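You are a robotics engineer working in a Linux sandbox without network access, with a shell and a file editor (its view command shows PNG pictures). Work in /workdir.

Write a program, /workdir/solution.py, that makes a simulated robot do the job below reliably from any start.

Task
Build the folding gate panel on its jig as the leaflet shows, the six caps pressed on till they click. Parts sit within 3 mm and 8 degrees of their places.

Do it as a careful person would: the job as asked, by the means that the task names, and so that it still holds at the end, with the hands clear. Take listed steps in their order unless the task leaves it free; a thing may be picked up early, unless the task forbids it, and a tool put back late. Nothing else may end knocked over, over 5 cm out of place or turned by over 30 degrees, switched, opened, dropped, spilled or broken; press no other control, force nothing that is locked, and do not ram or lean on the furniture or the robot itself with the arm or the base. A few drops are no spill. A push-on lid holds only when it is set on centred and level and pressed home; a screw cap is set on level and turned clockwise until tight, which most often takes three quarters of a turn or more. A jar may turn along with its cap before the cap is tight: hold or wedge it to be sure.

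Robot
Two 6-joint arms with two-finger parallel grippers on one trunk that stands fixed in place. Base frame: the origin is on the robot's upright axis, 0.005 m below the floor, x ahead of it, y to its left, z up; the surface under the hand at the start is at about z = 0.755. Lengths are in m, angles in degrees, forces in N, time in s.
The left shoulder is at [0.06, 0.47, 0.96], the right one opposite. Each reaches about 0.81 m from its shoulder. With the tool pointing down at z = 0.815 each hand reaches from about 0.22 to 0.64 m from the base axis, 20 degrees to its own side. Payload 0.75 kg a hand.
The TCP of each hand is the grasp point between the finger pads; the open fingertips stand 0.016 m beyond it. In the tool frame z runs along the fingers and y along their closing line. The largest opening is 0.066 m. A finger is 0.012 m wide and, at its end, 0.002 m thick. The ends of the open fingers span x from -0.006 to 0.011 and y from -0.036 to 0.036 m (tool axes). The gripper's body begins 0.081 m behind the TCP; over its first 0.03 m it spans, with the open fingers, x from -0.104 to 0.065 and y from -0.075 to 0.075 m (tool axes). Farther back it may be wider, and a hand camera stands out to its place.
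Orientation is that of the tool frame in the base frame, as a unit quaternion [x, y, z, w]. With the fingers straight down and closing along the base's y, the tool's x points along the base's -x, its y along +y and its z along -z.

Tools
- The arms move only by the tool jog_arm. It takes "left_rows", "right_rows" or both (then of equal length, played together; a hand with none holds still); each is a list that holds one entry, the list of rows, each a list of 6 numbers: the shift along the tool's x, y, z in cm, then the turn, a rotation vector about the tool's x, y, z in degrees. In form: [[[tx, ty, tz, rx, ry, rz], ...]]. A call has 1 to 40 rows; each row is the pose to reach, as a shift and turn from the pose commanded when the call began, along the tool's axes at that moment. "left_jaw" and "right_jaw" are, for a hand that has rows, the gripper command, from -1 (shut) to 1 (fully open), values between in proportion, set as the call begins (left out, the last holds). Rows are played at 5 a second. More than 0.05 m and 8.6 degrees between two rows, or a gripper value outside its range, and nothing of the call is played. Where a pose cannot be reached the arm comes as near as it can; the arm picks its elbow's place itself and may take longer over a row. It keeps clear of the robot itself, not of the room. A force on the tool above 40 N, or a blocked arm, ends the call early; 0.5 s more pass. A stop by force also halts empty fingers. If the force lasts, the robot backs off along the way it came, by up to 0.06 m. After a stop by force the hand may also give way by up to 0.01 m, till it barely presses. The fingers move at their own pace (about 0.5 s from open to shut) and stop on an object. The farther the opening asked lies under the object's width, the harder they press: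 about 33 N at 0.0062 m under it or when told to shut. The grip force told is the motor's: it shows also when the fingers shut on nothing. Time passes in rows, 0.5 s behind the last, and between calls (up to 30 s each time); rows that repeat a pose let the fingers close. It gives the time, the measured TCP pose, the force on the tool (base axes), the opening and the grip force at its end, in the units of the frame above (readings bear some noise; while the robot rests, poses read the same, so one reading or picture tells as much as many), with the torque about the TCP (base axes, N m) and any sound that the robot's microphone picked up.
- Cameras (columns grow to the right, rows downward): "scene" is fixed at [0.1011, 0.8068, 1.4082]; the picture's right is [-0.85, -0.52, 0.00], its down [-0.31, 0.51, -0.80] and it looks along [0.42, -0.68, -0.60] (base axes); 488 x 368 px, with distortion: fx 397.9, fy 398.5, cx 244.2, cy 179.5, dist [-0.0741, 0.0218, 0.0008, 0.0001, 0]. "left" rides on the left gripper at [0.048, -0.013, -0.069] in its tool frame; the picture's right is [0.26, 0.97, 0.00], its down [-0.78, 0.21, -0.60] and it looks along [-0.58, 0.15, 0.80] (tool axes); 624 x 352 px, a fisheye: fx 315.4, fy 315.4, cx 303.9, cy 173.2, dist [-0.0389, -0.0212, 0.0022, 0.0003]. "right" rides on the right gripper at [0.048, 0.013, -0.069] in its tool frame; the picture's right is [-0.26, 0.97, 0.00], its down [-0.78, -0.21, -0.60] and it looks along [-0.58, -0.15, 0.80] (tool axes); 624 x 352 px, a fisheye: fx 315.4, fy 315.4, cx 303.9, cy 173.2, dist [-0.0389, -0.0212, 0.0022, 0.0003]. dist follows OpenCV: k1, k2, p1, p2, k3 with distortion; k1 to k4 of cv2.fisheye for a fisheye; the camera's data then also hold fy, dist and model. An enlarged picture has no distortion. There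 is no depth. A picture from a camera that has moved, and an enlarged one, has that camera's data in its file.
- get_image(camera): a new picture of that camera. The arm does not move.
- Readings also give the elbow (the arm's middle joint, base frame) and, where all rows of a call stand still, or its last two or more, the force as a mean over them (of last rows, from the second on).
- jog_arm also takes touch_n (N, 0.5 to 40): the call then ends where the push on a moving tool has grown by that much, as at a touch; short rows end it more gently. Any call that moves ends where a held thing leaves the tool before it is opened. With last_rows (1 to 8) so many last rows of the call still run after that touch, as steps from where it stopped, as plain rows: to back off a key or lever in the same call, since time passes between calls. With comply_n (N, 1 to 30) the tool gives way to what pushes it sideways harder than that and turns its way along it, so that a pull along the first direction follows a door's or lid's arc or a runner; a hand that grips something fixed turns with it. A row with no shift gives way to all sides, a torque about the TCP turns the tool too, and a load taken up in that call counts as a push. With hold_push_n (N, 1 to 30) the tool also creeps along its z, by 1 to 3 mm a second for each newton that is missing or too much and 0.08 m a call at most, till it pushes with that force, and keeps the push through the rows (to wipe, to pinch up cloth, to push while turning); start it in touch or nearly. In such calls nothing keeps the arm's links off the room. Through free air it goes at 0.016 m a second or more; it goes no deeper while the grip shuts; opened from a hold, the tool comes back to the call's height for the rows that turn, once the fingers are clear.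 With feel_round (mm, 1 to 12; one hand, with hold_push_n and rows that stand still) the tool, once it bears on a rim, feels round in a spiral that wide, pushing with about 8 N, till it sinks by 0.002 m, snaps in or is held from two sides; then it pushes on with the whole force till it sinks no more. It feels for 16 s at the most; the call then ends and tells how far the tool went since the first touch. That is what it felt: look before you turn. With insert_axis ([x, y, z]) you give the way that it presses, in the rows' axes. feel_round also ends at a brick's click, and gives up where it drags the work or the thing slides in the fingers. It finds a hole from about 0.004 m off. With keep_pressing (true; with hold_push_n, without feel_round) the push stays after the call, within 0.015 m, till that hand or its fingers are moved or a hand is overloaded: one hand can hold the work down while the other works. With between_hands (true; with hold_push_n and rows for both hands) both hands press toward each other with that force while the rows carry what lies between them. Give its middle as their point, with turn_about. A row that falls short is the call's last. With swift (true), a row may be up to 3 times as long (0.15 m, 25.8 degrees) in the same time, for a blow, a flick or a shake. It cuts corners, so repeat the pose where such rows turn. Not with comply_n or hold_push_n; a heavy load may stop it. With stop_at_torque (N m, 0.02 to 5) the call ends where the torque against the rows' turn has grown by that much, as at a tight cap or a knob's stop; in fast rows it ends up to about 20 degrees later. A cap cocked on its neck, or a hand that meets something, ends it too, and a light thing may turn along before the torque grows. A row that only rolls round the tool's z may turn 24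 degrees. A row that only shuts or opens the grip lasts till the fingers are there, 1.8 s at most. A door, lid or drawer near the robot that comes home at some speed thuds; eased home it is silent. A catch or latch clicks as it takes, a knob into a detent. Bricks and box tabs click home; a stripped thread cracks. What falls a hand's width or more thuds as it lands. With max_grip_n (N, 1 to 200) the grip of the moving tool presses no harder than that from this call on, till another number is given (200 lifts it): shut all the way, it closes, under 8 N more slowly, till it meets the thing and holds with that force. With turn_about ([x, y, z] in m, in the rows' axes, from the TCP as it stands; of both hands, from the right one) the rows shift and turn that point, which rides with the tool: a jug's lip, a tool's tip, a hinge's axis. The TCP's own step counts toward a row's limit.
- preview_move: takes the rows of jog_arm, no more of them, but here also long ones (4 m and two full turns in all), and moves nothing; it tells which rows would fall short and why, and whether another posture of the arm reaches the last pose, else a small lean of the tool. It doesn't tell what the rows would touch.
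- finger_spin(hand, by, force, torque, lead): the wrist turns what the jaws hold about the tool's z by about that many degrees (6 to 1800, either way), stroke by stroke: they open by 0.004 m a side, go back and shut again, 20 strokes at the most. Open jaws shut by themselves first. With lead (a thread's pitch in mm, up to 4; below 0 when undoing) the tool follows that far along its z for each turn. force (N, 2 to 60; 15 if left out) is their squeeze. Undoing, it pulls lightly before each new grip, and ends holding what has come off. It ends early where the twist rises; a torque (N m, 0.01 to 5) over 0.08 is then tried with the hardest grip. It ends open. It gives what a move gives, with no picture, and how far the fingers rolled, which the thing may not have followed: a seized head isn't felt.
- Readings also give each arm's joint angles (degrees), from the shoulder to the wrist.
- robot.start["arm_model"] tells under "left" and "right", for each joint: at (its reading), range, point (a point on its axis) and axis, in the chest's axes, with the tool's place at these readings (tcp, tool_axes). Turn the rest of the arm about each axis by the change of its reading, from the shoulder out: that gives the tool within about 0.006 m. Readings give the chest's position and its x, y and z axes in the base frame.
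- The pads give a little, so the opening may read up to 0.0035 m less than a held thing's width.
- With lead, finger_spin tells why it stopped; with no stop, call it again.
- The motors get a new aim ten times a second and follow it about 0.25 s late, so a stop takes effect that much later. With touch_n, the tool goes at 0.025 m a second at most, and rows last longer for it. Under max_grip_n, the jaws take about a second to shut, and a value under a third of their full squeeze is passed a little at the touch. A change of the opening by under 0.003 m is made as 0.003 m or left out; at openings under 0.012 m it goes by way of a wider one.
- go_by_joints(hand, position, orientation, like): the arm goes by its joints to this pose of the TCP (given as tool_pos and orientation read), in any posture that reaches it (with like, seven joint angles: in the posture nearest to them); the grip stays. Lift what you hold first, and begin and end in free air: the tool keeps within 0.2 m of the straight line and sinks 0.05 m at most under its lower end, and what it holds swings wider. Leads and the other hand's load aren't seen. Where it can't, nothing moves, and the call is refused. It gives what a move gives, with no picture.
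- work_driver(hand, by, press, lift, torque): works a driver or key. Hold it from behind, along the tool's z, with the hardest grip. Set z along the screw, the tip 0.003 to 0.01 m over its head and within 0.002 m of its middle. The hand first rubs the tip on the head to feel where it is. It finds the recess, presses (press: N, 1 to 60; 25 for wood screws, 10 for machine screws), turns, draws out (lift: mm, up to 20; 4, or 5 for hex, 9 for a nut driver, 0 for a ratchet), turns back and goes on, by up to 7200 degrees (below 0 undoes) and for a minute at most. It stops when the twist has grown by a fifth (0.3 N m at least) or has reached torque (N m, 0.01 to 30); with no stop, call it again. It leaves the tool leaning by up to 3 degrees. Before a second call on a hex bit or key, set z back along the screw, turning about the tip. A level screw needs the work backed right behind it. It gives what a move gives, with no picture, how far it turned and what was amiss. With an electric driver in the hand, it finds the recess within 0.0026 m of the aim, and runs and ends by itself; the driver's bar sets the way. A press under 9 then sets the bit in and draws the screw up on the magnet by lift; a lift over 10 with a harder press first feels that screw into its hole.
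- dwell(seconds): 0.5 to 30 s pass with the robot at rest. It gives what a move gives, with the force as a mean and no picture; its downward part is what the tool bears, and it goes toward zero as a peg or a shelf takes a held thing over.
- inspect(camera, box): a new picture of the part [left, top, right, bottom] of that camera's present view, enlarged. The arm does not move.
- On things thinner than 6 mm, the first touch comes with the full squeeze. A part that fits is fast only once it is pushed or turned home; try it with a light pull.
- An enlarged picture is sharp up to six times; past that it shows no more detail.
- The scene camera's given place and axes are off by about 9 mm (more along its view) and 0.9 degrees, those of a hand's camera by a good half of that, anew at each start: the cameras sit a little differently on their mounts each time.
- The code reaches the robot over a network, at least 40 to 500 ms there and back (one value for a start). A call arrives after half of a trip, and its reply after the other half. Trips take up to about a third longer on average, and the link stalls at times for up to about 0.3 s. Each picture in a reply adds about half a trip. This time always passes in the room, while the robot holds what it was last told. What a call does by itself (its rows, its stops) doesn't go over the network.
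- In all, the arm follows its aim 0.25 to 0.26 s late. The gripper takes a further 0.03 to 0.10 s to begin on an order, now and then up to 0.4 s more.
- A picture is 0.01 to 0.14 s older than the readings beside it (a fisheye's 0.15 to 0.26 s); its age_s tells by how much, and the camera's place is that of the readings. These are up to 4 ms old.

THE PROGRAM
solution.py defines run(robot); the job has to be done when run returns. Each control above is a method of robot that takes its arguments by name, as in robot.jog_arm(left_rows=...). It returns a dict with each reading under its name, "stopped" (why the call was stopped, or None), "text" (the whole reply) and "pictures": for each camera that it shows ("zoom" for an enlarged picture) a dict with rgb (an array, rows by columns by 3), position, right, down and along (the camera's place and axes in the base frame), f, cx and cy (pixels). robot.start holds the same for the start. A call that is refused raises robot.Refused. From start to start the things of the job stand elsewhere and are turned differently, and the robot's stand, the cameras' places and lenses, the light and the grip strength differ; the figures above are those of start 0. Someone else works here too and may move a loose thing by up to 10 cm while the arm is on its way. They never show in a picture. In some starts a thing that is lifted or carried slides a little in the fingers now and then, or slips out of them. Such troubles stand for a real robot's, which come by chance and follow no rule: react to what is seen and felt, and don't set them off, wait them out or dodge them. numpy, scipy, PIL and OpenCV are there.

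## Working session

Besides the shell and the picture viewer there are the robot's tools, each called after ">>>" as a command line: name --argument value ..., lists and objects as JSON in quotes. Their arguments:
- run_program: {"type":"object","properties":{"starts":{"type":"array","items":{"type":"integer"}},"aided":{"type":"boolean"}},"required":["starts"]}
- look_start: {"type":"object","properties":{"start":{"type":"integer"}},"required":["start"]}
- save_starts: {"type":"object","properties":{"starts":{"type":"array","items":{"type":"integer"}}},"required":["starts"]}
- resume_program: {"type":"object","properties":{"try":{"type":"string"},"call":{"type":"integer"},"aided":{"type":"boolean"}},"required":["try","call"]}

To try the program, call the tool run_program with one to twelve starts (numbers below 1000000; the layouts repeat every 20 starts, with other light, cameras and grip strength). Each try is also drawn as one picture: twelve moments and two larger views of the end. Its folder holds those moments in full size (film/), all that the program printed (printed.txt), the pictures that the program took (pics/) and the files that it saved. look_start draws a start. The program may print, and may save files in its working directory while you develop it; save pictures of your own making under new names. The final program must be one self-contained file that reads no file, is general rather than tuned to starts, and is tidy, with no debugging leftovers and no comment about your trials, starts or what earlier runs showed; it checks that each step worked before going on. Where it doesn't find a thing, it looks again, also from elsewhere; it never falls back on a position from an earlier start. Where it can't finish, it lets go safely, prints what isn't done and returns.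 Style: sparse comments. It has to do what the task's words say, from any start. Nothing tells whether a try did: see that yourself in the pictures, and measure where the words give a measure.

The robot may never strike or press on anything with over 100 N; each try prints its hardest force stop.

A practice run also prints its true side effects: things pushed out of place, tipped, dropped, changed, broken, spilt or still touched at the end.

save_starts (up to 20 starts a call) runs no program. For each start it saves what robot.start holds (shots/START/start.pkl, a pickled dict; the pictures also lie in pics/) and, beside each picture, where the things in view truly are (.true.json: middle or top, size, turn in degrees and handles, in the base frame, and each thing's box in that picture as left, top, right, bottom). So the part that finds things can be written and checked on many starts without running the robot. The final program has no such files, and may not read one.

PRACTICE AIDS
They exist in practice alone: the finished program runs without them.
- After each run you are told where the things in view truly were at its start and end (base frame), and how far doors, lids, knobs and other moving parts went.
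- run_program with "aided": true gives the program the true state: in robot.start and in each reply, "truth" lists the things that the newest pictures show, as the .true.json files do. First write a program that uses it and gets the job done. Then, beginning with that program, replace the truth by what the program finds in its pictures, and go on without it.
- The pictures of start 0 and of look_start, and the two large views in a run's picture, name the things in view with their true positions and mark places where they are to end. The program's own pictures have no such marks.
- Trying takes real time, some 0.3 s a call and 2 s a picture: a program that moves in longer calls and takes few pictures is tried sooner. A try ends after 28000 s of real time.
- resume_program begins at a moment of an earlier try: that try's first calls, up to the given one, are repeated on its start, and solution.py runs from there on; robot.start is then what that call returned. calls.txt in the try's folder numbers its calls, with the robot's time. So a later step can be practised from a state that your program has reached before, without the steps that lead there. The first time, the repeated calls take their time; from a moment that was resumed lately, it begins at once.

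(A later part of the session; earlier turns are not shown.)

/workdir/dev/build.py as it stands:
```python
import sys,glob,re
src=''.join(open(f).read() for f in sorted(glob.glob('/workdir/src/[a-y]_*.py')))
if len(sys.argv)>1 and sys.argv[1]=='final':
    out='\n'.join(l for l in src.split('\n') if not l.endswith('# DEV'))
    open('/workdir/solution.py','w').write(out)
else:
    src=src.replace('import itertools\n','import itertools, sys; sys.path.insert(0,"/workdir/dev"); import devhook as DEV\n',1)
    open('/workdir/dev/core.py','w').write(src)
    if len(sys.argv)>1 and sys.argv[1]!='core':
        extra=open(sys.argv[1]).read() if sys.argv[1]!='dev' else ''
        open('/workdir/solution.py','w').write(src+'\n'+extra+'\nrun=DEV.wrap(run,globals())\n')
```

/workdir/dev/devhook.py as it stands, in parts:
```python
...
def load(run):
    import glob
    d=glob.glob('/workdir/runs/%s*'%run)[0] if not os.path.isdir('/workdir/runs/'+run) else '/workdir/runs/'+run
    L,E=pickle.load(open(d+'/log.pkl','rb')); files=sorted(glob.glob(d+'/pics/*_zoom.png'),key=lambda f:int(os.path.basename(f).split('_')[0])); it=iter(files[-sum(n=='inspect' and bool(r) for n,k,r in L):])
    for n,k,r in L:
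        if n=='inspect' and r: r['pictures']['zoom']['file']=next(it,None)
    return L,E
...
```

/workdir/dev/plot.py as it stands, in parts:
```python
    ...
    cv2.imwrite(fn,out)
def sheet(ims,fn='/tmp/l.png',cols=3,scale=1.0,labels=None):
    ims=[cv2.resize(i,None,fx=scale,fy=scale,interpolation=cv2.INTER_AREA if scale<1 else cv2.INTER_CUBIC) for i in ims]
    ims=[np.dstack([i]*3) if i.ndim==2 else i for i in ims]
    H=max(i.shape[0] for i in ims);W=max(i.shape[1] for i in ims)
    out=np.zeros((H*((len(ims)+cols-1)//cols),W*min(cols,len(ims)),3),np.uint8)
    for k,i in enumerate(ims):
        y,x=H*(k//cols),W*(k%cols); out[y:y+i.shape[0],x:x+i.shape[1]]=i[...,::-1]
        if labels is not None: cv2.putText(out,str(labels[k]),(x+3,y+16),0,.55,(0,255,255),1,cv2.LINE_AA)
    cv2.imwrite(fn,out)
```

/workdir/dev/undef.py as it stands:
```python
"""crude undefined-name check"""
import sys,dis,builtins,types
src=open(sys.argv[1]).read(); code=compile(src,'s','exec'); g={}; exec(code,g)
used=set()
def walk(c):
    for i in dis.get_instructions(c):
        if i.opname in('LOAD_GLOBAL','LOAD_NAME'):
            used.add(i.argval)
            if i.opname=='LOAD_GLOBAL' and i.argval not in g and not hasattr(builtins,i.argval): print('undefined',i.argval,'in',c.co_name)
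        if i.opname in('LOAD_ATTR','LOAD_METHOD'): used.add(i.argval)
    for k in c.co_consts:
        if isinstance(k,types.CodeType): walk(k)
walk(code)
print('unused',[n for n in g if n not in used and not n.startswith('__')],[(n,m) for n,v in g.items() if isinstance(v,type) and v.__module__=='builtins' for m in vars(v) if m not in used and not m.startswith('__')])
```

```bash
cd /workdir && python dev/build.py final && python dev/undef.py solution.py; grep -c DEV solution.py; awk 'length>120' solution.py | wc -l; wc -l solution.py; grep -n "open(\|import \|pickle" solution.py; grep -n "#" solution.py | cut -c1-170; cp solution.py /tmp/final_050.py
```

```text
unused ['run'] []
0
0
2146 solution.py
2:import itertools
4:import cv2
5:import numpy as np
6:from numpy.linalg import inv, norm
7:from scipy.spatial import ConvexHull
8:from scipy.spatial.transform import Rotation
21:# ---------------------------------------------------------------- frames
71:# ---------------------------------------------------------------- kinematics
118:# ---------------------------------------------------------------- shapes
208:# Sections of a finger: z, least and most x, inner and outer y beyond half the opening.
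313:# ---------------------------------------------------------------- vision
381:                # Upright metal faces mirror what lies around them, so only their upper edges show.
452:        # Blur and bevels make a whole outline look a little wider or narrower, which must not pass for depth.
551:# ---------------------------------------------------------------- arms
556:    # The map's place, then for each arm: joint offsets, sag, the shoulder's place and the tool's pose.
740:        # The waist's torque reads noisily, but it can be foretold from the commands.
864:# ---------------------------------------------------------------- the bench
1130:        # The long sides of a bar fit wherever it lies along them, so its ends have to count too.
1344:# ---------------------------------------------------------------- planning
1349:# The fingers' lowest corner over the foot of a part: as liked, and at most.
1352:# A part that is let go leaning like this falls on to its foot.
1573:        # Left to itself, a board trails behind its handle and turns as it does so.
1603:# ---------------------------------------------------------------- the job
1605:# Aims toward the shoulder and across. A part that bears on a pin drifts outward, so they begin on the near side.
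1707:                # A thin part that lies flat is best taken with the fingertips on its support.
1910:            # A cap that binds is set on anew. One that slides up between the fingers is left to the fingertips.
2044:        # A click that came without a push counts once the cap has borne a whole push in silence.
```

>>> run_program --starts '[700120,700241,700362,700483,700504,700625,700746,700867,700988,701009,701137,701258]'

```text
start 700120: the program ran to its end; ended at 1772 s after 931 calls; force stops 1, the hardest at 40 N; side effects: none; picture: runs/050_start700120/film.png
truly, at the start (base frame, m): gate jig middle [0.495, 0.057, 0.759], turned 5.0 degrees; gate post middle [0.518, 0.383, 0.775], turned -62.0 degrees; gate post middle [0.495, 0.425, 0.775], turned -62.0 degrees; gate post middle [0.472, 0.467, 0.775], turned -62.0 degrees; riveted slat middle [0.558, -0.192, 0.774], turned -82.0 degrees; plain slat middle [0.553, -0.151, 0.771], turned -82.0 degrees; riveted slat middle [0.569, -0.273, 0.774], turned -82.0 degrees; plain slat middle [0.564, -0.233, 0.771], turned -82.0 degrees; brass spacer middle [0.467, 0.287, 0.77], turned -62.0 degrees; brass spacer middle [0.52, 0.316, 0.77], turned -62.0 degrees; brass spacer middle [0.573, 0.344, 0.77], turned -62.0 degrees; brass spacer middle [0.626, 0.373, 0.77], turned -62.0 degrees; press cap middle [0.463, -0.354, 0.766], turned 174.0 degrees; press cap middle [0.514, -0.337, 0.766], turned 8.0 degrees; press cap middle [0.548, -0.318, 0.766], turned 51.0 degrees; press cap middle [0.587, -0.315, 0.766], turned -26.0 degrees
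truly, at the end (base frame, m): gate jig middle [0.496, 0.057, 0.759], turned 5.0 degrees; gate post middle [0.372, 0.046, 0.778], turned 5.0 degrees; gate post middle [0.496, 0.056, 0.778], turned 5.0 degrees; gate post middle [0.621, 0.068, 0.778], turned 5.0 degrees; riveted slat middle [0.558, 0.062, 0.781], turned -31.0 degrees; plain slat middle [0.559, 0.062, 0.782], turned -138.0 degrees; riveted slat middle [0.434, 0.051, 0.781], turned -31.0 degrees; plain slat middle [0.435, 0.051, 0.782], turned -139.0 degrees; brass spacer middle [0.364, 0.13, 0.778], turned -79.0 degrees; press cap middle [0.629, -0.016, 0.791], turned -82.0 degrees; press cap middle [0.379, -0.039, 0.791], turned 47.0 degrees; press cap middle [0.488, 0.141, 0.791], turned 132.0 degrees; press cap middle [0.613, 0.153, 0.791], turned 36.0 degrees; press cap middle [0.504, -0.029, 0.791], turned 37.0 degrees; press cap middle [0.365, 0.13, 0.791], turned 67.0 degrees; gate post board middle [0.511, 0.395, 0.76], turned -62.0 degrees
Trying again: stopped in row 6 (right hand): the force on the tool passed its limit at 40 N (the readings are from after the stop).
Trying again: the cap is not where it should be.
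The panel is built and all six caps have clicked.

start 700241: the program ran to its end; ended at 1349 s after 716 calls; force stops 0; side effects: none; picture: runs/050_start700241/film.png
truly, at the start (base frame, m): gate jig middle [0.451, -0.649, 0.759], turned -146.0 degrees; gate post middle [0.732, -0.482, 0.775], turned -133.0 degrees; gate post middle [0.764, -0.447, 0.775], turned -133.0 degrees; gate post middle [0.797, -0.411, 0.775], turned -133.0 degrees; riveted slat middle [0.293, -0.852, 0.774], turned -137.0 degrees; plain slat middle [0.323, -0.824, 0.771], turned -137.0 degrees; riveted slat middle [0.232, -0.908, 0.774], turned -137.0 degrees; plain slat middle [0.262, -0.88, 0.771], turned -137.0 degrees; brass spacer middle [0.625, -0.465, 0.77], turned -133.0 degrees; brass spacer middle [0.669, -0.506, 0.77], turned -133.0 degrees; brass spacer middle [0.713, -0.546, 0.77], turned -133.0 degrees; brass spacer middle [0.757, -0.587, 0.77], turned -133.0 degrees; press cap middle [0.137, -0.809, 0.755], turned -103.0 degrees; press cap middle [0.109, -0.827, 0.755], turned -49.0 degrees; press cap middle [0.195, -0.918, 0.766], turned -177.0 degrees; press cap middle [0.206, -0.961, 0.766], turned -47.0 degrees
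truly, at the end (base frame, m): gate jig middle [0.451, -0.649, 0.759], turned -146.0 degrees; gate post middle [0.554, -0.58, 0.778], turned -146.0 degrees; gate post middle [0.451, -0.649, 0.778], turned -146.0 degrees; gate post middle [0.346, -0.718, 0.778], turned -146.0 degrees; riveted slat middle [0.399, -0.684, 0.781], turned -3.0 degrees; plain slat middle [0.399, -0.684, 0.782], turned -110.0 degrees; riveted slat middle [0.503, -0.614, 0.781], turned -2.0 degrees; plain slat middle [0.503, -0.615, 0.782], turned 70.0 degrees; brass spacer middle [0.298, -0.648, 0.778], turned 116.0 degrees; press cap middle [0.498, -0.72, 0.791], turned -2.0 degrees; press cap middle [0.393, -0.789, 0.791], turned 30.0 degrees; press cap middle [0.507, -0.509, 0.791], turned -167.0 degrees; press cap middle [0.601, -0.65, 0.791], turned 43.0 degrees; press cap middle [0.404, -0.578, 0.791], turned 33.0 degrees; press cap middle [0.299, -0.648, 0.791], turned 4.0 degrees
Trying again: the post slipped out.
Trying again: the post is not where it should be.
The panel is built and all six caps have clicked.

start 700362: the program ran to its end; ended at 1158 s after 676 calls; force stops 0; side effects: none; picture: runs/050_start700362/film.png
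truly, at the start (base frame, m): gate jig middle [0.461, -0.717, 0.77], turned 123.0 degrees; gate post middle [0.702, -0.536, 0.786], turned -142.0 degrees; gate post middle [0.74, -0.507, 0.786], turned -142.0 degrees; gate post middle [0.778, -0.477, 0.786], turned -142.0 degrees; riveted slat middle [0.253, -0.884, 0.785], turned -150.0 degrees; plain slat middle [0.289, -0.864, 0.782], turned -150.0 degrees; riveted slat middle [0.182, -0.924, 0.785], turned -150.0 degrees; plain slat middle [0.217, -0.904, 0.782], turned -150.0 degrees; brass spacer middle [0.6, -0.503, 0.781], turned -142.0 degrees; brass spacer middle [0.637, -0.55, 0.781], turned -142.0 degrees; brass spacer middle [0.674, -0.597, 0.781], turned -142.0 degrees; brass spacer middle [0.711, -0.644, 0.781], turned -142.0 degrees; press cap middle [0.081, -0.861, 0.777], turned -60.0 degrees; press cap middle [0.112, -0.887, 0.777], turned -120.0 degrees; press cap middle [0.123, -0.934, 0.777], turned -60.0 degrees; press cap middle [0.143, -0.97, 0.777], turned -60.0 degrees
truly, at the end (base frame, m): gate jig middle [0.461, -0.717, 0.77], turned 123.0 degrees; gate post middle [0.529, -0.822, 0.789], turned -57.0 degrees; gate post middle [0.462, -0.717, 0.789], turned -58.0 degrees; gate post middle [0.394, -0.611, 0.789], turned -58.0 degrees; riveted slat middle [0.495, -0.77, 0.792], turned 86.0 degrees; plain slat middle [0.495, -0.77, 0.793], turned -21.0 degrees; riveted slat middle [0.427, -0.664, 0.792], turned -94.0 degrees; plain slat middle [0.428, -0.664, 0.793], turned -21.0 degrees; brass spacer middle [0.466, -0.566, 0.789], turned 170.0 degrees; brass spacer middle [0.322, -0.657, 0.793], turned 148.0 degrees; press cap middle [0.39, -0.763, 0.803], turned -73.0 degrees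; press cap middle [0.533, -0.671, 0.803], turned 10.0 degrees; press cap middle [0.457, -0.868, 0.803], turned 10.0 degrees; press cap middle [0.6, -0.777, 0.803], turned 39.0 degrees; press cap middle [0.322, -0.657, 0.803], turned 91.0 degrees; press cap middle [0.465, -0.566, 0.803], turned -10.0 degrees
The panel is built and all six caps have clicked.

start 700483: the program ran to its end; ended at 1603 s after 910 calls; force stops 0; side effects: none; picture: runs/050_start700483/film.png
truly, at the start (base frame, m): gate jig middle [0.533, 0.007, 0.755], turned -84.0 degrees; gate post middle [0.475, 0.312, 0.771], turned -102.0 degrees; gate post middle [0.485, 0.359, 0.771], turned -102.0 degrees; gate post middle [0.495, 0.406, 0.771], turned -102.0 degrees; riveted slat middle [0.538, -0.243, 0.771], turned -84.0 degrees; plain slat middle [0.534, -0.202, 0.768], turned -84.0 degrees; riveted slat middle [0.546, -0.324, 0.771], turned -84.0 degrees; plain slat middle [0.542, -0.284, 0.768], turned -84.0 degrees; brass spacer middle [0.375, 0.271, 0.767], turned -102.0 degrees; brass spacer middle [0.434, 0.259, 0.767], turned -102.0 degrees; brass spacer middle [0.493, 0.247, 0.767], turned -102.0 degrees; press cap middle [0.408, -0.349, 0.752], turned -27.0 degrees; press cap middle [0.437, -0.385, 0.763], turned 80.0 degrees; press cap middle [0.543, -0.357, 0.763], turned 113.0 degrees; press cap middle [0.578, -0.361, 0.763], turned -170.0 degrees; press cap middle [0.614, -0.374, 0.763], turned 6.0 degrees
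truly, at the end (base frame, m): gate jig middle [0.533, 0.007, 0.755], turned -84.0 degrees; gate post middle [0.533, 0.007, 0.774], turned -84.0 degrees; gate post middle [0.52, 0.131, 0.774], turned 96.0 degrees; gate post middle [0.545, -0.117, 0.774], turned -84.0 degrees; riveted slat middle [0.527, 0.069, 0.778], turned 60.0 degrees; plain slat middle [0.527, 0.069, 0.779], turned -48.0 degrees; riveted slat middle [0.539, -0.055, 0.778], turned 59.0 degrees; plain slat middle [0.538, -0.055, 0.779], turned -48.0 degrees; brass spacer middle [0.436, 0.123, 0.779], turned -139.0 degrees; brass spacer middle [0.46, -0.126, 0.775], turned -50.0 degrees; press cap middle [0.617, 0.016, 0.788], turned -86.0 degrees; press cap middle [0.436, 0.122, 0.788], turned 10.0 degrees; press cap middle [0.605, 0.139, 0.788], turned -116.0 degrees; press cap middle [0.63, -0.109, 0.788], turned -110.0 degrees; press cap middle [0.448, -0.001, 0.788], turned 56.0 degrees; press cap middle [0.46, -0.126, 0.788], turned 25.0 degrees
The panel is built and all six caps have clicked.

start 700504: the program ran to its end; ended at 1598 s after 761 calls; force stops 0; side effects: none; picture: runs/050_start700504/film.png
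truly, at the start (base frame, m): gate jig middle [0.412, -0.111, 0.758], turned -179.0 degrees; gate post middle [0.5, 0.191, 0.774], turned -117.0 degrees; gate post middle [0.521, 0.234, 0.774], turned -117.0 degrees; gate post middle [0.543, 0.276, 0.774], turned -117.0 degrees; riveted slat middle [0.391, -0.344, 0.773], turned -99.0 degrees; plain slat middle [0.397, -0.304, 0.77], turned -99.0 degrees; riveted slat middle [0.378, -0.425, 0.773], turned -99.0 degrees; plain slat middle [0.384, -0.385, 0.77], turned -99.0 degrees; brass spacer middle [0.392, 0.177, 0.769], turned -117.0 degrees; brass spacer middle [0.446, 0.151, 0.769], turned -117.0 degrees; brass spacer middle [0.5, 0.124, 0.769], turned -117.0 degrees; brass spacer middle [0.553, 0.097, 0.769], turned -117.0 degrees; press cap middle [0.27, -0.474, 0.765], turned 45.0 degrees; press cap middle [0.307, -0.471, 0.765], turned -9.0 degrees; press cap middle [0.343, -0.494, 0.765], turned -53.0 degrees; press cap middle [0.39, -0.484, 0.765], turned -9.0 degrees
truly, at the end (base frame, m): gate jig middle [0.412, -0.111, 0.758], turned -179.0 degrees; gate post middle [0.287, -0.113, 0.777], turned -179.0 degrees; gate post middle [0.537, -0.11, 0.777], turned 1.0 degrees; gate post middle [0.412, -0.111, 0.777], turned -179.0 degrees; riveted slat middle [0.474, -0.11, 0.78], turned 144.0 degrees; plain slat middle [0.474, -0.111, 0.781], turned -143.0 degrees; riveted slat middle [0.349, -0.111, 0.78], turned -35.0 degrees; plain slat middle [0.35, -0.111, 0.781], turned -143.0 degrees; brass spacer middle [0.538, -0.195, 0.777], turned -108.0 degrees; brass spacer middle [0.289, -0.198, 0.781], turned -134.0 degrees; press cap middle [0.285, -0.028, 0.79], turned 36.0 degrees; press cap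 middle [0.536, -0.025, 0.79], turned -88.0 degrees; press cap middle [0.538, -0.195, 0.79], turned -93.0 degrees; press cap middle [0.41, -0.026, 0.79], turned 21.0 degrees; press cap middle [0.288, -0.198, 0.79], turned 129.0 degrees; press cap middle [0.413, -0.196, 0.79], turned 21.0 degrees
Trying again: the left arm cannot reach there.
Trying again: the cap is not where it should be.
The panel is built and all six caps have clicked.

start 700625: the program ran to its end; ended at 1538 s after 800 calls; force stops 0; side effects: none; picture: runs/050_start700625/film.png
truly, at the start (base frame, m): gate jig middle [0.436, 0.0, 0.762], turned -20.0 degrees; gate post middle [0.438, 0.298, 0.778], turned -87.0 degrees; gate post middle [0.435, 0.346, 0.778], turned -87.0 degrees; gate post middle [0.433, 0.394, 0.778], turned -87.0 degrees; riveted slat middle [0.447, -0.249, 0.778], turned -88.0 degrees; plain slat middle [0.445, -0.208, 0.775], turned -88.0 degrees; riveted slat middle [0.45, -0.331, 0.778], turned -88.0 degrees; plain slat middle [0.449, -0.29, 0.775], turned -88.0 degrees; brass spacer middle [0.352, 0.233, 0.774], turned -87.0 degrees; brass spacer middle [0.412, 0.236, 0.774], turned -87.0 degrees; brass spacer middle [0.472, 0.24, 0.774], turned -87.0 degrees; brass spacer middle [0.532, 0.243, 0.774], turned -87.0 degrees; press cap middle [0.358, -0.403, 0.769], turned 63.0 degrees; press cap middle [0.389, -0.389, 0.769], turned 2.0 degrees; press cap middle [0.313, -0.383, 0.758], turned 138.0 degrees; press cap middle [0.473, -0.386, 0.769], turned 2.0 degrees
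truly, at the end (base frame, m): gate jig middle [0.436, 0.0, 0.762], turned -20.0 degrees; gate post middle [0.318, 0.043, 0.781], turned -20.0 degrees; gate post middle [0.554, -0.042, 0.781], turned -20.0 degrees; gate post middle [0.436, 0.0, 0.781], turned -20.0 degrees; riveted slat middle [0.377, 0.021, 0.785], turned 124.0 degrees; plain slat middle [0.496, -0.021, 0.786], turned 17.0 degrees; riveted slat middle [0.495, -0.021, 0.785], turned 124.0 degrees; plain slat middle [0.377, 0.021, 0.786], turned -163.0 degrees; brass spacer middle [0.583, 0.038, 0.786], turned -15.0 degrees; brass spacer middle [0.289, -0.037, 0.786], turned 77.0 degrees; press cap middle [0.465, 0.08, 0.795], turned 14.0 degrees; press cap middle [0.347, 0.123, 0.795], turned -8.0 degrees; press cap middle [0.525, -0.122, 0.795], turned 47.0 degrees; press cap middle [0.407, -0.08, 0.795], turned 32.0 degrees; press cap middle [0.583, 0.038, 0.795], turned -147.0 degrees; press cap middle [0.289, -0.037, 0.795], turned -125.0 degrees
The panel is built and all six caps have clicked.

start 700746: the program ran to its end; ended at 1896 s after 935 calls; force stops 0; side effects: none; picture: runs/050_start700746/film.png
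truly, at the start (base frame, m): gate jig middle [0.611, -0.652, 0.769], turned -125.0 degrees; gate post middle [0.821, -0.39, 0.785], turned -150.0 degrees; gate post middle [0.862, -0.365, 0.785], turned -150.0 degrees; gate post middle [0.904, -0.341, 0.785], turned -150.0 degrees; riveted slat middle [0.462, -0.835, 0.785], turned -128.0 degrees; plain slat middle [0.488, -0.803, 0.782], turned -128.0 degrees; riveted slat middle [0.412, -0.9, 0.785], turned -128.0 degrees; plain slat middle [0.437, -0.867, 0.782], turned -128.0 degrees; brass spacer middle [0.723, -0.342, 0.781], turned -150.0 degrees; brass spacer middle [0.754, -0.394, 0.781], turned -150.0 degrees; brass spacer middle [0.784, -0.446, 0.781], turned -150.0 degrees; brass spacer middle [0.814, -0.498, 0.781], turned -150.0 degrees; press cap middle [0.295, -0.88, 0.777], turned -38.0 degrees; press cap middle [0.328, -0.905, 0.777], turned -38.0 degrees; press cap middle [0.361, -0.931, 0.777], turned -38.0 degrees; press cap middle [0.394, -0.957, 0.777], turned -38.0 degrees
truly, at the end (base frame, m): gate jig middle [0.611, -0.652, 0.769], turned -125.0 degrees; gate post middle [0.683, -0.55, 0.788], turned -125.0 degrees; gate post middle [0.611, -0.652, 0.788], turned -125.0 degrees; gate post middle [0.539, -0.754, 0.788], turned -125.0 degrees; riveted slat middle [0.574, -0.703, 0.792], turned -161.0 degrees; plain slat middle [0.575, -0.704, 0.793], turned 91.0 degrees; riveted slat middle [0.647, -0.601, 0.792], turned -162.0 degrees; plain slat middle [0.647, -0.601, 0.793], turned -89.0 degrees; brass spacer middle [0.47, -0.705, 0.789], turned 141.0 degrees; brass spacer middle [0.613, -0.501, 0.793], turned -93.0 degrees; press cap middle [0.752, -0.599, 0.802], turned 81.0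 degrees; press cap middle [0.613, -0.501, 0.802], turned 61.0 degrees; press cap middle [0.608, -0.804, 0.802], turned 12.0 degrees; press cap middle [0.68, -0.701, 0.802], turned 12.0 degrees; press cap middle [0.541, -0.603, 0.802], turned 39.0 degrees; press cap middle [0.47, -0.705, 0.802], turned 12.0 degrees
Trying again: the fingers do not get round the post.
The panel is built and all six caps have clicked.

start 700867: the program ran to its end; ended at 1454 s after 903 calls; force stops 0; side effects: none; picture: runs/050_start700867/film.png
truly, at the start (base frame, m): gate jig middle [0.482, 0.013, 0.762], turned -79.0 degrees; gate post middle [0.395, 0.307, 0.778], turned -73.0 degrees; gate post middle [0.381, 0.353, 0.778], turned -73.0 degrees; gate post middle [0.367, 0.399, 0.778], turned -73.0 degrees; riveted slat middle [0.509, -0.235, 0.778], turned -79.0 degrees; plain slat middle [0.501, -0.195, 0.775], turned -79.0 degrees; riveted slat middle [0.524, -0.316, 0.778], turned -79.0 degrees; plain slat middle [0.517, -0.276, 0.775], turned -79.0 degrees; brass spacer middle [0.326, 0.223, 0.774], turned -73.0 degrees; brass spacer middle [0.384, 0.241, 0.774], turned -73.0 degrees; brass spacer middle [0.441, 0.258, 0.774], turned -73.0 degrees; brass spacer middle [0.499, 0.276, 0.774], turned -73.0 degrees; press cap middle [0.432, -0.391, 0.77], turned 11.0 degrees; press cap middle [0.382, -0.298, 0.759], turned 130.0 degrees; press cap middle [0.476, -0.368, 0.77], turned -126.0 degrees; press cap middle [0.552, -0.379, 0.77], turned 31.0 degrees
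truly, at the end (base frame, m): gate jig middle [0.482, 0.013, 0.762], turned -79.0 degrees; gate post middle [0.506, -0.109, 0.781], turned -79.0 degrees; gate post middle [0.481, 0.012, 0.781], turned 101.0 degrees; gate post middle [0.458, 0.135, 0.781], turned 101.0 degrees; riveted slat middle [0.47, 0.074, 0.785], turned 64.0 degrees; plain slat middle [0.47, 0.074, 0.786], turned -43.0 degrees; riveted slat middle [0.494, -0.048, 0.785], turned 65.0 degrees; plain slat middle [0.494, -0.048, 0.786], turned -43.0 degrees; brass spacer middle [0.589, -0.093, 0.786], turned -52.0 degrees; brass spacer middle [0.422, -0.126, 0.782], turned -23.0 degrees; brass spacer middle [0.374, 0.119, 0.786], turned -105.0 degrees; press cap middle [0.398, -0.003, 0.795], turned 30.0 degrees; press cap middle [0.541, 0.151, 0.795], turned 71.0 degrees; press cap middle [0.565, 0.028, 0.795], turned -171.0 degrees; press cap middle [0.589, -0.093, 0.795], turned 100.0 degrees; press cap middle [0.375, 0.119, 0.795], turned 100.0 degrees
The panel is built and all six caps have clicked.

start 700988: the program ran to its end; ended at 1539 s after 916 calls; force stops 0; side effects: none; picture: runs/050_start700988/film.png
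truly, at the start (base frame, m): gate jig middle [0.412, 0.003, 0.765], turned -87.0 degrees; gate post middle [0.34, 0.319, 0.781], turned -89.0 degrees; gate post middle [0.339, 0.367, 0.781], turned -89.0 degrees; gate post middle [0.339, 0.415, 0.781], turned -89.0 degrees; riveted slat middle [0.405, -0.247, 0.78], turned -87.0 degrees; plain slat middle [0.403, -0.206, 0.777], turned -87.0 degrees; riveted slat middle [0.409, -0.328, 0.78], turned -87.0 degrees; plain slat middle [0.407, -0.287, 0.777], turned -87.0 degrees; brass spacer middle [0.251, 0.257, 0.776], turned -89.0 degrees; brass spacer middle [0.311, 0.258, 0.776], turned -89.0 degrees; brass spacer middle [0.371, 0.259, 0.776], turned -89.0 degrees; brass spacer middle [0.431, 0.26, 0.776], turned -89.0 degrees; press cap middle [0.315, -0.364, 0.772], turned -164.0 degrees; press cap middle [0.349, -0.388, 0.772], turned 3.0 degrees; press cap middle [0.275, -0.401, 0.762], turned -88.0 degrees; press cap middle [0.426, -0.371, 0.772], turned -125.0 degrees
truly, at the end (base frame, m): gate jig middle [0.412, 0.003, 0.765], turned -87.0 degrees; gate post middle [0.418, -0.122, 0.784], turned -87.0 degrees; gate post middle [0.405, 0.128, 0.784], turned -87.0 degrees; gate post middle [0.412, 0.003, 0.784], turned 93.0 degrees; riveted slat middle [0.415, -0.059, 0.787], turned 57.0 degrees; plain slat middle [0.415, -0.059, 0.788], turned 129.0 degrees; riveted slat middle [0.409, 0.065, 0.787], turned -123.0 degrees; plain slat middle [0.409, 0.065, 0.788], turned 129.0 degrees; brass spacer middle [0.503, -0.118, 0.788], turned -90.0 degrees; brass spacer middle [0.321, 0.123, 0.788], turned -124.0 degrees; brass spacer middle [0.333, -0.126, 0.784], turned -79.0 degrees; brass spacer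 middle [0.49, 0.132, 0.784], turned -158.0 degrees; press cap middle [0.497, 0.007, 0.798], turned 129.0 degrees; press cap middle [0.49, 0.132, 0.798], turned -72.0 degrees; press cap middle [0.333, -0.126, 0.798], turned -156.0 degrees; press cap middle [0.328, -0.001, 0.798], turned -92.0 degrees
Trying again: the post slipped out.
Trying again: the cap lies another way round.
The panel is built and all six caps have clicked.

start 701009: the program ran to its end; ended at 1722 s after 965 calls; force stops 0; side effects: none; picture: runs/050_start701009/film.png
truly, at the start (base frame, m): gate jig middle [0.448, -0.036, 0.765], turned -91.0 degrees; gate post middle [0.399, 0.268, 0.781], turned -103.0 degrees; gate post middle [0.409, 0.315, 0.781], turned -103.0 degrees; gate post middle [0.419, 0.362, 0.781], turned -103.0 degrees; riveted slat middle [0.423, -0.285, 0.78], turned -91.0 degrees; plain slat middle [0.424, -0.244, 0.777], turned -91.0 degrees; riveted slat middle [0.421, -0.367, 0.78], turned -91.0 degrees; plain slat middle [0.422, -0.326, 0.777], turned -91.0 degrees; brass spacer middle [0.298, 0.229, 0.776], turned -103.0 degrees; brass spacer middle [0.356, 0.216, 0.776], turned -103.0 degrees; brass spacer middle [0.415, 0.203, 0.776], turned -103.0 degrees; brass spacer middle [0.473, 0.19, 0.776], turned -103.0 degrees; press cap middle [0.315, -0.421, 0.772], turned -1.0 degrees; press cap middle [0.287, -0.275, 0.761], turned -99.0 degrees; press cap middle [0.399, -0.422, 0.772], turned -1.0 degrees; press cap middle [0.441, -0.423, 0.772], turned -1.0 degrees
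truly, at the end (base frame, m): gate jig middle [0.448, -0.036, 0.765], turned -91.0 degrees; gate post middle [0.445, -0.162, 0.784], turned -91.0 degrees; gate post middle [0.45, 0.089, 0.784], turned 89.0 degrees; gate post middle [0.447, -0.037, 0.784], turned 89.0 degrees; riveted slat middle [0.446, -0.099, 0.787], turned 52.0 degrees; plain slat middle [0.447, -0.099, 0.788], turned 125.0 degrees; riveted slat middle [0.449, 0.027, 0.787], turned -128.0 degrees; plain slat middle [0.449, 0.026, 0.788], turned 125.0 degrees; brass spacer middle [0.53, -0.163, 0.788], turned -68.0 degrees; brass spacer middle [0.535, 0.087, 0.784], turned 157.0 degrees; brass spacer middle [0.365, 0.09, 0.788], turned -85.0 degrees; brass spacer middle [0.36, -0.16, 0.784], turned -173.0 degrees; press cap middle [0.532, -0.038, 0.797], turned -70.0 degrees; press cap middle [0.362, -0.035, 0.797], turned -139.0 degrees; press cap middle [0.36, -0.16, 0.797], turned 29.0 degrees; press cap middle [0.535, 0.087, 0.797], turned 97.0 degrees
Trying again: the post slipped out.
Trying again: the post lies on its side.
Trying again: the post tray cannot be moved.
Trying again: the fingers do not get round the spacer.
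Trying again: the spacer is not where it should be.
Trying again: the riveted slat slipped out.
Trying again: the spacer is not where it should be.
The panel is built and all six caps have clicked.

start 701137: the program ran to its end; ended at 1481 s after 887 calls; force stops 0; side effects: none; picture: runs/050_start701137/film.png
truly, at the start (base frame, m): gate jig middle [0.428, -0.027, 0.761], turned -93.0 degrees; gate post middle [0.436, 0.26, 0.777], turned -81.0 degrees; gate post middle [0.429, 0.307, 0.777], turned -81.0 degrees; gate post middle [0.422, 0.355, 0.777], turned -81.0 degrees; riveted slat middle [0.396, -0.275, 0.776], turned -93.0 degrees; plain slat middle [0.398, -0.234, 0.773], turned -93.0 degrees; riveted slat middle [0.393, -0.357, 0.776], turned -93.0 degrees; plain slat middle [0.395, -0.316, 0.773], turned -93.0 degrees; brass spacer middle [0.356, 0.187, 0.772], turned -81.0 degrees; brass spacer middle [0.415, 0.196, 0.772], turned -81.0 degrees; brass spacer middle [0.475, 0.205, 0.772], turned -81.0 degrees; brass spacer middle [0.534, 0.214, 0.772], turned -81.0 degrees; press cap middle [0.311, -0.385, 0.768], turned -16.0 degrees; press cap middle [0.339, -0.427, 0.768], turned 98.0 degrees; press cap middle [0.459, -0.437, 0.768], turned -162.0 degrees; press cap middle [0.257, -0.404, 0.758], turned 86.0 degrees
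truly, at the end (base frame, m): gate jig middle [0.428, -0.028, 0.761], turned -93.0 degrees; gate post middle [0.428, -0.028, 0.78], turned 87.0 degrees; gate post middle [0.434, 0.097, 0.78], turned 87.0 degrees; gate post middle [0.422, -0.153, 0.78], turned 87.0 degrees; riveted slat middle [0.425, -0.09, 0.783], turned -129.0 degrees; plain slat middle [0.425, -0.09, 0.784], turned 124.0 degrees; riveted slat middle [0.431, 0.035, 0.783], turned 51.0 degrees; plain slat middle [0.431, 0.035, 0.784], turned 124.0 degrees; brass spacer middle [0.507, -0.156, 0.784], turned -75.0 degrees; brass spacer middle [0.337, -0.149, 0.78], turned -61.0 degrees; brass spacer middle [0.348, 0.101, 0.784], turned -146.0 degrees; press cap middle [0.519, 0.093, 0.793], turned -72.0 degrees; press cap middle [0.343, -0.024, 0.793], turned 127.0 degrees; press cap middle [0.507, -0.156, 0.793], turned 178.0 degrees; press cap middle [0.337, -0.149, 0.793], turned 65.0 degrees; press cap middle [0.513, -0.032, 0.793], turned -61.0 degrees
Trying again: the post is not where it should be.
Trying again: the riveted slat slipped out.
Trying again: the cap lies another way round.
The panel is built and all six caps have clicked.

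start 701258: the program ran to its end; ended at 1840 s after 1006 calls; force stops 0; side effects: none; picture: runs/050_start701258/film.png
truly, at the start (base frame, m): gate jig middle [0.463, -0.025, 0.765], turned -87.0 degrees; gate post middle [0.467, 0.302, 0.781], turned -74.0 degrees; gate post middle [0.454, 0.348, 0.781], turned -74.0 degrees; gate post middle [0.441, 0.394, 0.781], turned -74.0 degrees; riveted slat middle [0.458, -0.275, 0.781], turned -87.0 degrees; plain slat middle [0.455, -0.234, 0.778], turned -87.0 degrees; riveted slat middle [0.463, -0.357, 0.781], turned -87.0 degrees; plain slat middle [0.46, -0.316, 0.778], turned -87.0 degrees; brass spacer middle [0.398, 0.219, 0.777], turned -74.0 degrees; brass spacer middle [0.455, 0.236, 0.777], turned -74.0 degrees; brass spacer middle [0.513, 0.253, 0.777], turned -74.0 degrees; brass spacer middle [0.571, 0.27, 0.777], turned -74.0 degrees; press cap middle [0.346, -0.436, 0.773], turned -7.0 degrees; press cap middle [0.403, -0.416, 0.773], turned 3.0 degrees; press cap middle [0.445, -0.414, 0.773], turned 3.0 degrees; press cap middle [0.487, -0.411, 0.773], turned 3.0 degrees
truly, at the end (base frame, m): gate jig middle [0.464, -0.025, 0.765], turned -87.0 degrees; gate post middle [0.464, -0.024, 0.784], turned -87.0 degrees; gate post middle [0.457, 0.1, 0.784], turned 93.0 degrees; gate post middle [0.471, -0.149, 0.784], turned -87.0 degrees; riveted slat middle [0.468, -0.086, 0.788], turned -123.0 degrees; plain slat middle [0.46, 0.039, 0.789], turned 129.0 degrees; riveted slat middle [0.461, 0.038, 0.788], turned -123.0 degrees; plain slat middle [0.468, -0.086, 0.789], turned 130.0 degrees; brass spacer middle [0.364, 0.144, 0.757], turned 50.0 degrees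; brass spacer middle [0.386, -0.153, 0.785], turned -23.0 degrees; brass spacer middle [0.361, 0.033, 0.771], turned -79.0 degrees; press cap middle [0.346, -0.436, 0.773], turned -7.0 degrees; press cap middle [0.405, -0.419, 0.773], turned -2.0 degrees; press cap middle [0.445, -0.414, 0.773], turned 3.0 degrees; press cap middle [0.487, -0.411, 0.773], turned 3.0 degrees; press cap middle [0.537, -0.399, 0.773], turned 8.0 degrees
Trying again: the riveted slat slipped out.
Trying again: the plain slat cannot be set down as it is held.
Trying again: the fingers do not get round the spacer.
Trying again: the spacer is not where it should be.
Trying again: the fingers do not get round the spacer.
Giving up: a spacer could not be fitted.
Not fitted: 1 x spacer, 6 x cap
```

```bash
cd /workdir; ls runs/050_start701258; head -c 1500 runs/050_start701258/calls.txt; ls runs/050_start701258/pics | wc -l; ls runs/050_start701258/pics | head
```

```text
calls.txt
film
film.png
pics
printed.txt
solution.py
1 0.1 s get_image
2 0.3 s get_image
3 1.6 s jog_arm
4 6.5 s jog_arm
5 13.7 s jog_arm
6 13.8 s inspect
7 14.0 s inspect
8 14.2 s inspect
9 19.0 s jog_arm
10 19.1 s inspect
11 19.4 s inspect
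12 27.2 s jog_arm
13 27.4 s inspect
14 27.6 s inspect
15 33.2 s jog_arm
16 37.1 s jog_arm
17 45.5 s jog_arm
18 45.7 s inspect
19 45.9 s inspect
20 46.1 s inspect
21 51.0 s jog_arm
22 51.2 s inspect
23 51.4 s inspect
24 56.1 s jog_arm
25 56.2 s inspect
26 56.5 s inspect
27 89.4 s jog_arm
28 89.5 s inspect
29 89.8 s inspect
30 92.5 s jog_arm
31 92.7 s inspect
32 92.9 s inspect
33 95.2 s jog_arm
34 96.9 s jog_arm
35 98.5 s jog_arm
36 100.2 s jog_arm
37 101.8 s jog_arm
38 104.7 s jog_arm
39 104.8 s inspect
40 105.0 s inspect
41 107.3 s jog_arm
42 112.2 s jog_arm
43 112.3 s inspect
44 112.7 s inspect
45 115.3 s jog_arm
46 115.5 s inspect
47 115.7 s inspect
48 117.6 s jog_arm
49 119.5 s jog_arm
50 121.6 s jog_arm
51 124.5 s jog_arm
52 126.8 s jog_arm
53 126.9 s inspect
54 127.2 s inspect
55 130.2 s jog_arm
56 135.1 s jog_arm
57 143.4 s jog_arm
58 143.6 s inspect
59 143.8 s inspect
60 146.5 s jog_arm
61 146.7 s inspect
62 146.9 s inspect
63 149.3 s jog_arm
64 151.0 s jog_arm
65 152.7 s jog_arm
66 154.5 s jog_arm
67 156.2 s jog_arm
68 158.1 s jog_arm
69 160.6 s jog_arm
70 162.2 s jog_arm
71 164.1 s jog_arm
72 165.8 s jog_arm
73 167.9 s jog_arm
74 169.8 s jog_arm
75 171.4 s jog_arm
76 173.1 s jog_arm
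77 174.8 s jog_arm
78 176.7 s jog_arm
79 178.3 s jog_arm
80 180.0 s jog_arm
81 183.1 s jog_arm
82 18634
000_left.json
000_left.png
000_right.json
000_right.png
000_scene.json
000_scene.png
001_left.json
001_left.png
002_right.json
002_right.png
```

View /workdir/runs/050_start701258/film.png

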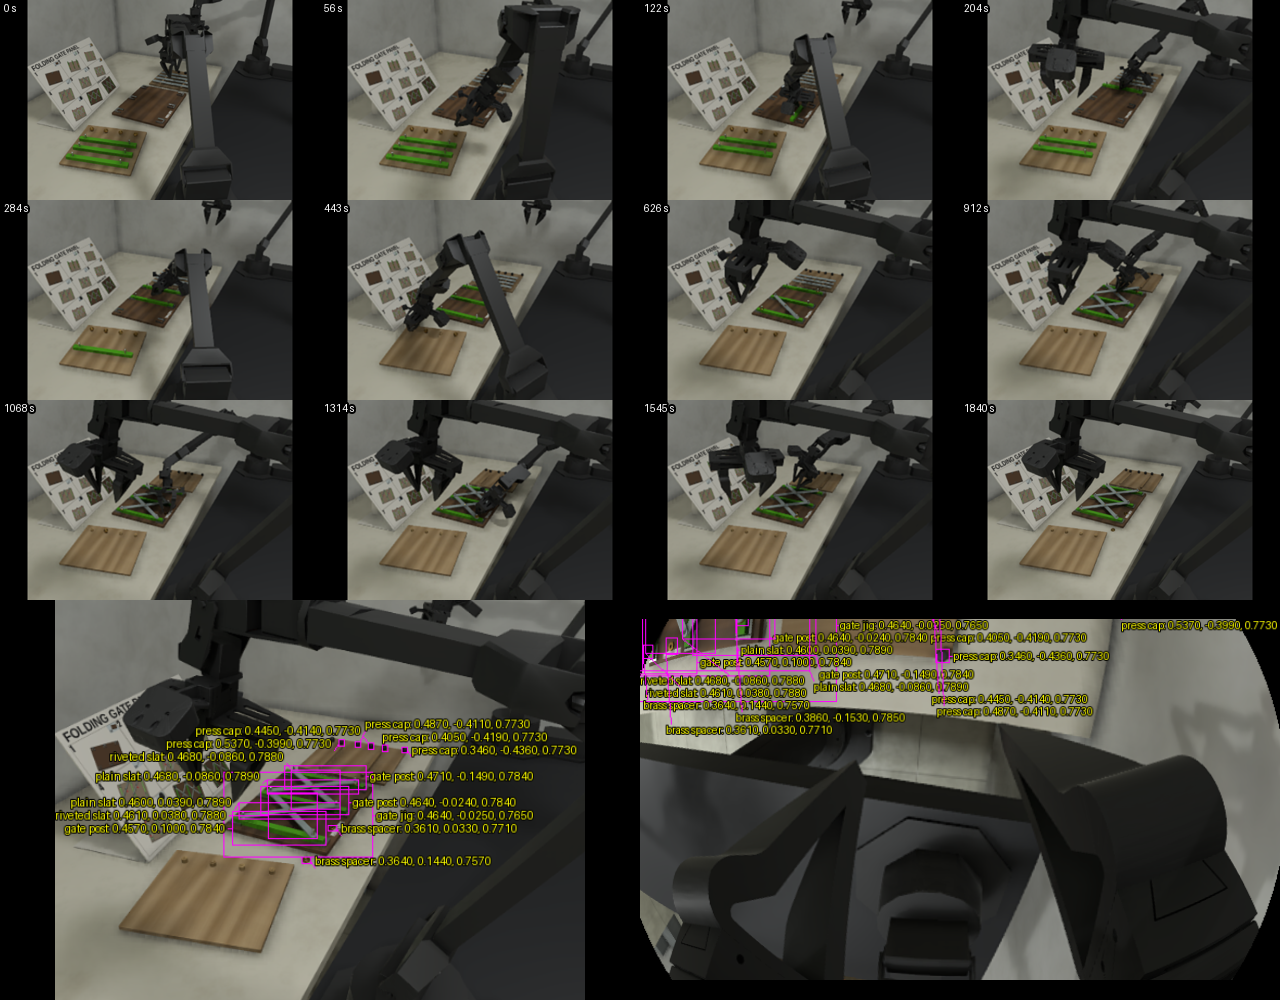

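```bash
cd /workdir && cat > dev/contact.py <<'E'
"""python dev/contact.py RUN t0 t1 [size] [every]: last picture of each look of a run without logs -> /tmp/l.png"""
import sys,glob,os,cv2,numpy as np
d='/workdir/runs/'+sys.argv[1]; t0,t1=float(sys.argv[2]),float(sys.argv[3]); size=int(sys.argv[4]) if len(sys.argv)>4 else 200; ev=int(sys.argv[5]) if len(sys.argv)>5 else 1
calls=[l.split() for l in open(d+'/calls.txt')]
files=sorted(glob.glob(d+'/pics/*_zoom.png'),key=lambda f:int(os.path.basename(f).split('_')[0])); it=iter(files); ims=[]
for i,c in enumerate(calls):
    if c[3]=='inspect':
        f=next(it)
        if t0<=float(c[1])<=t1 and (i+1==len(calls) or calls[i+1][3]!='inspect'):
            im=cv2.resize(cv2.imread(f),(size,size),interpolation=cv2.INTER_AREA); im=(255*(im/255.)**.7).astype(np.uint8)
            cv2.putText(im,'%s %ds'%(c[0],float(c[1])),(2,12),0,.42,(0,255,255),1); ims.append(im)
ims=ims[::ev]; n=max(1,1400//size); ims+=[np.zeros_like(ims[0])]*(-len(ims)%n)
cv2.imwrite('/tmp/l.png',np.vstack([np.hstack(ims[i:i+n]) for i in range(0,len(ims),n)])); print(len(ims))
E
python dev/contact.py 050_start701258 1060 1500 200
```

```text
35
```

View /tmp/l.png

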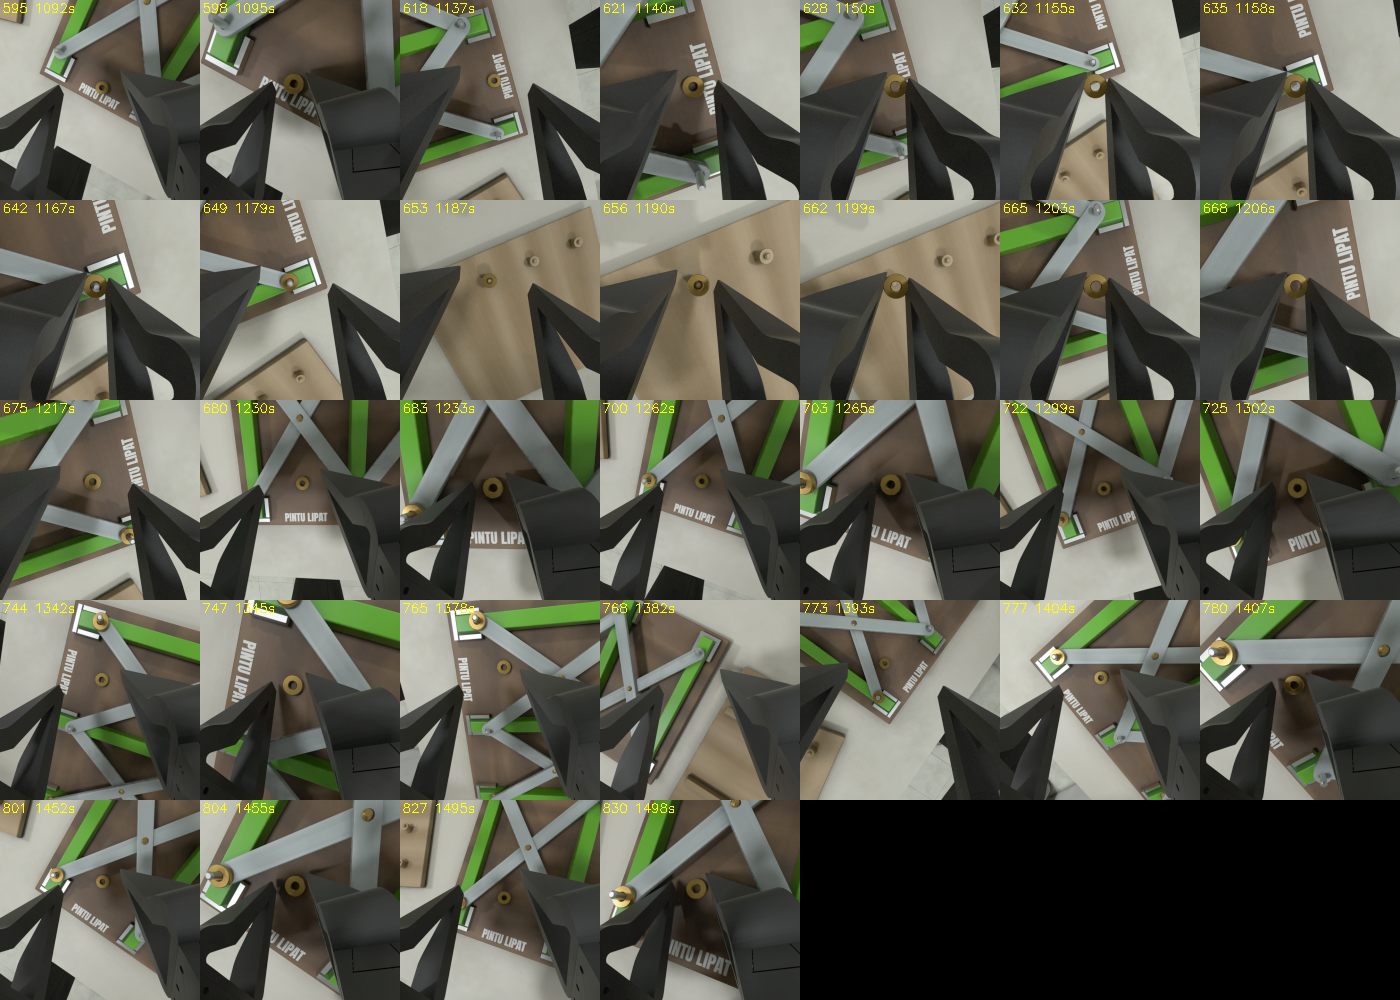

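```bash
cd /workdir && python dev/build.py dev
```

```text
(no output)
```

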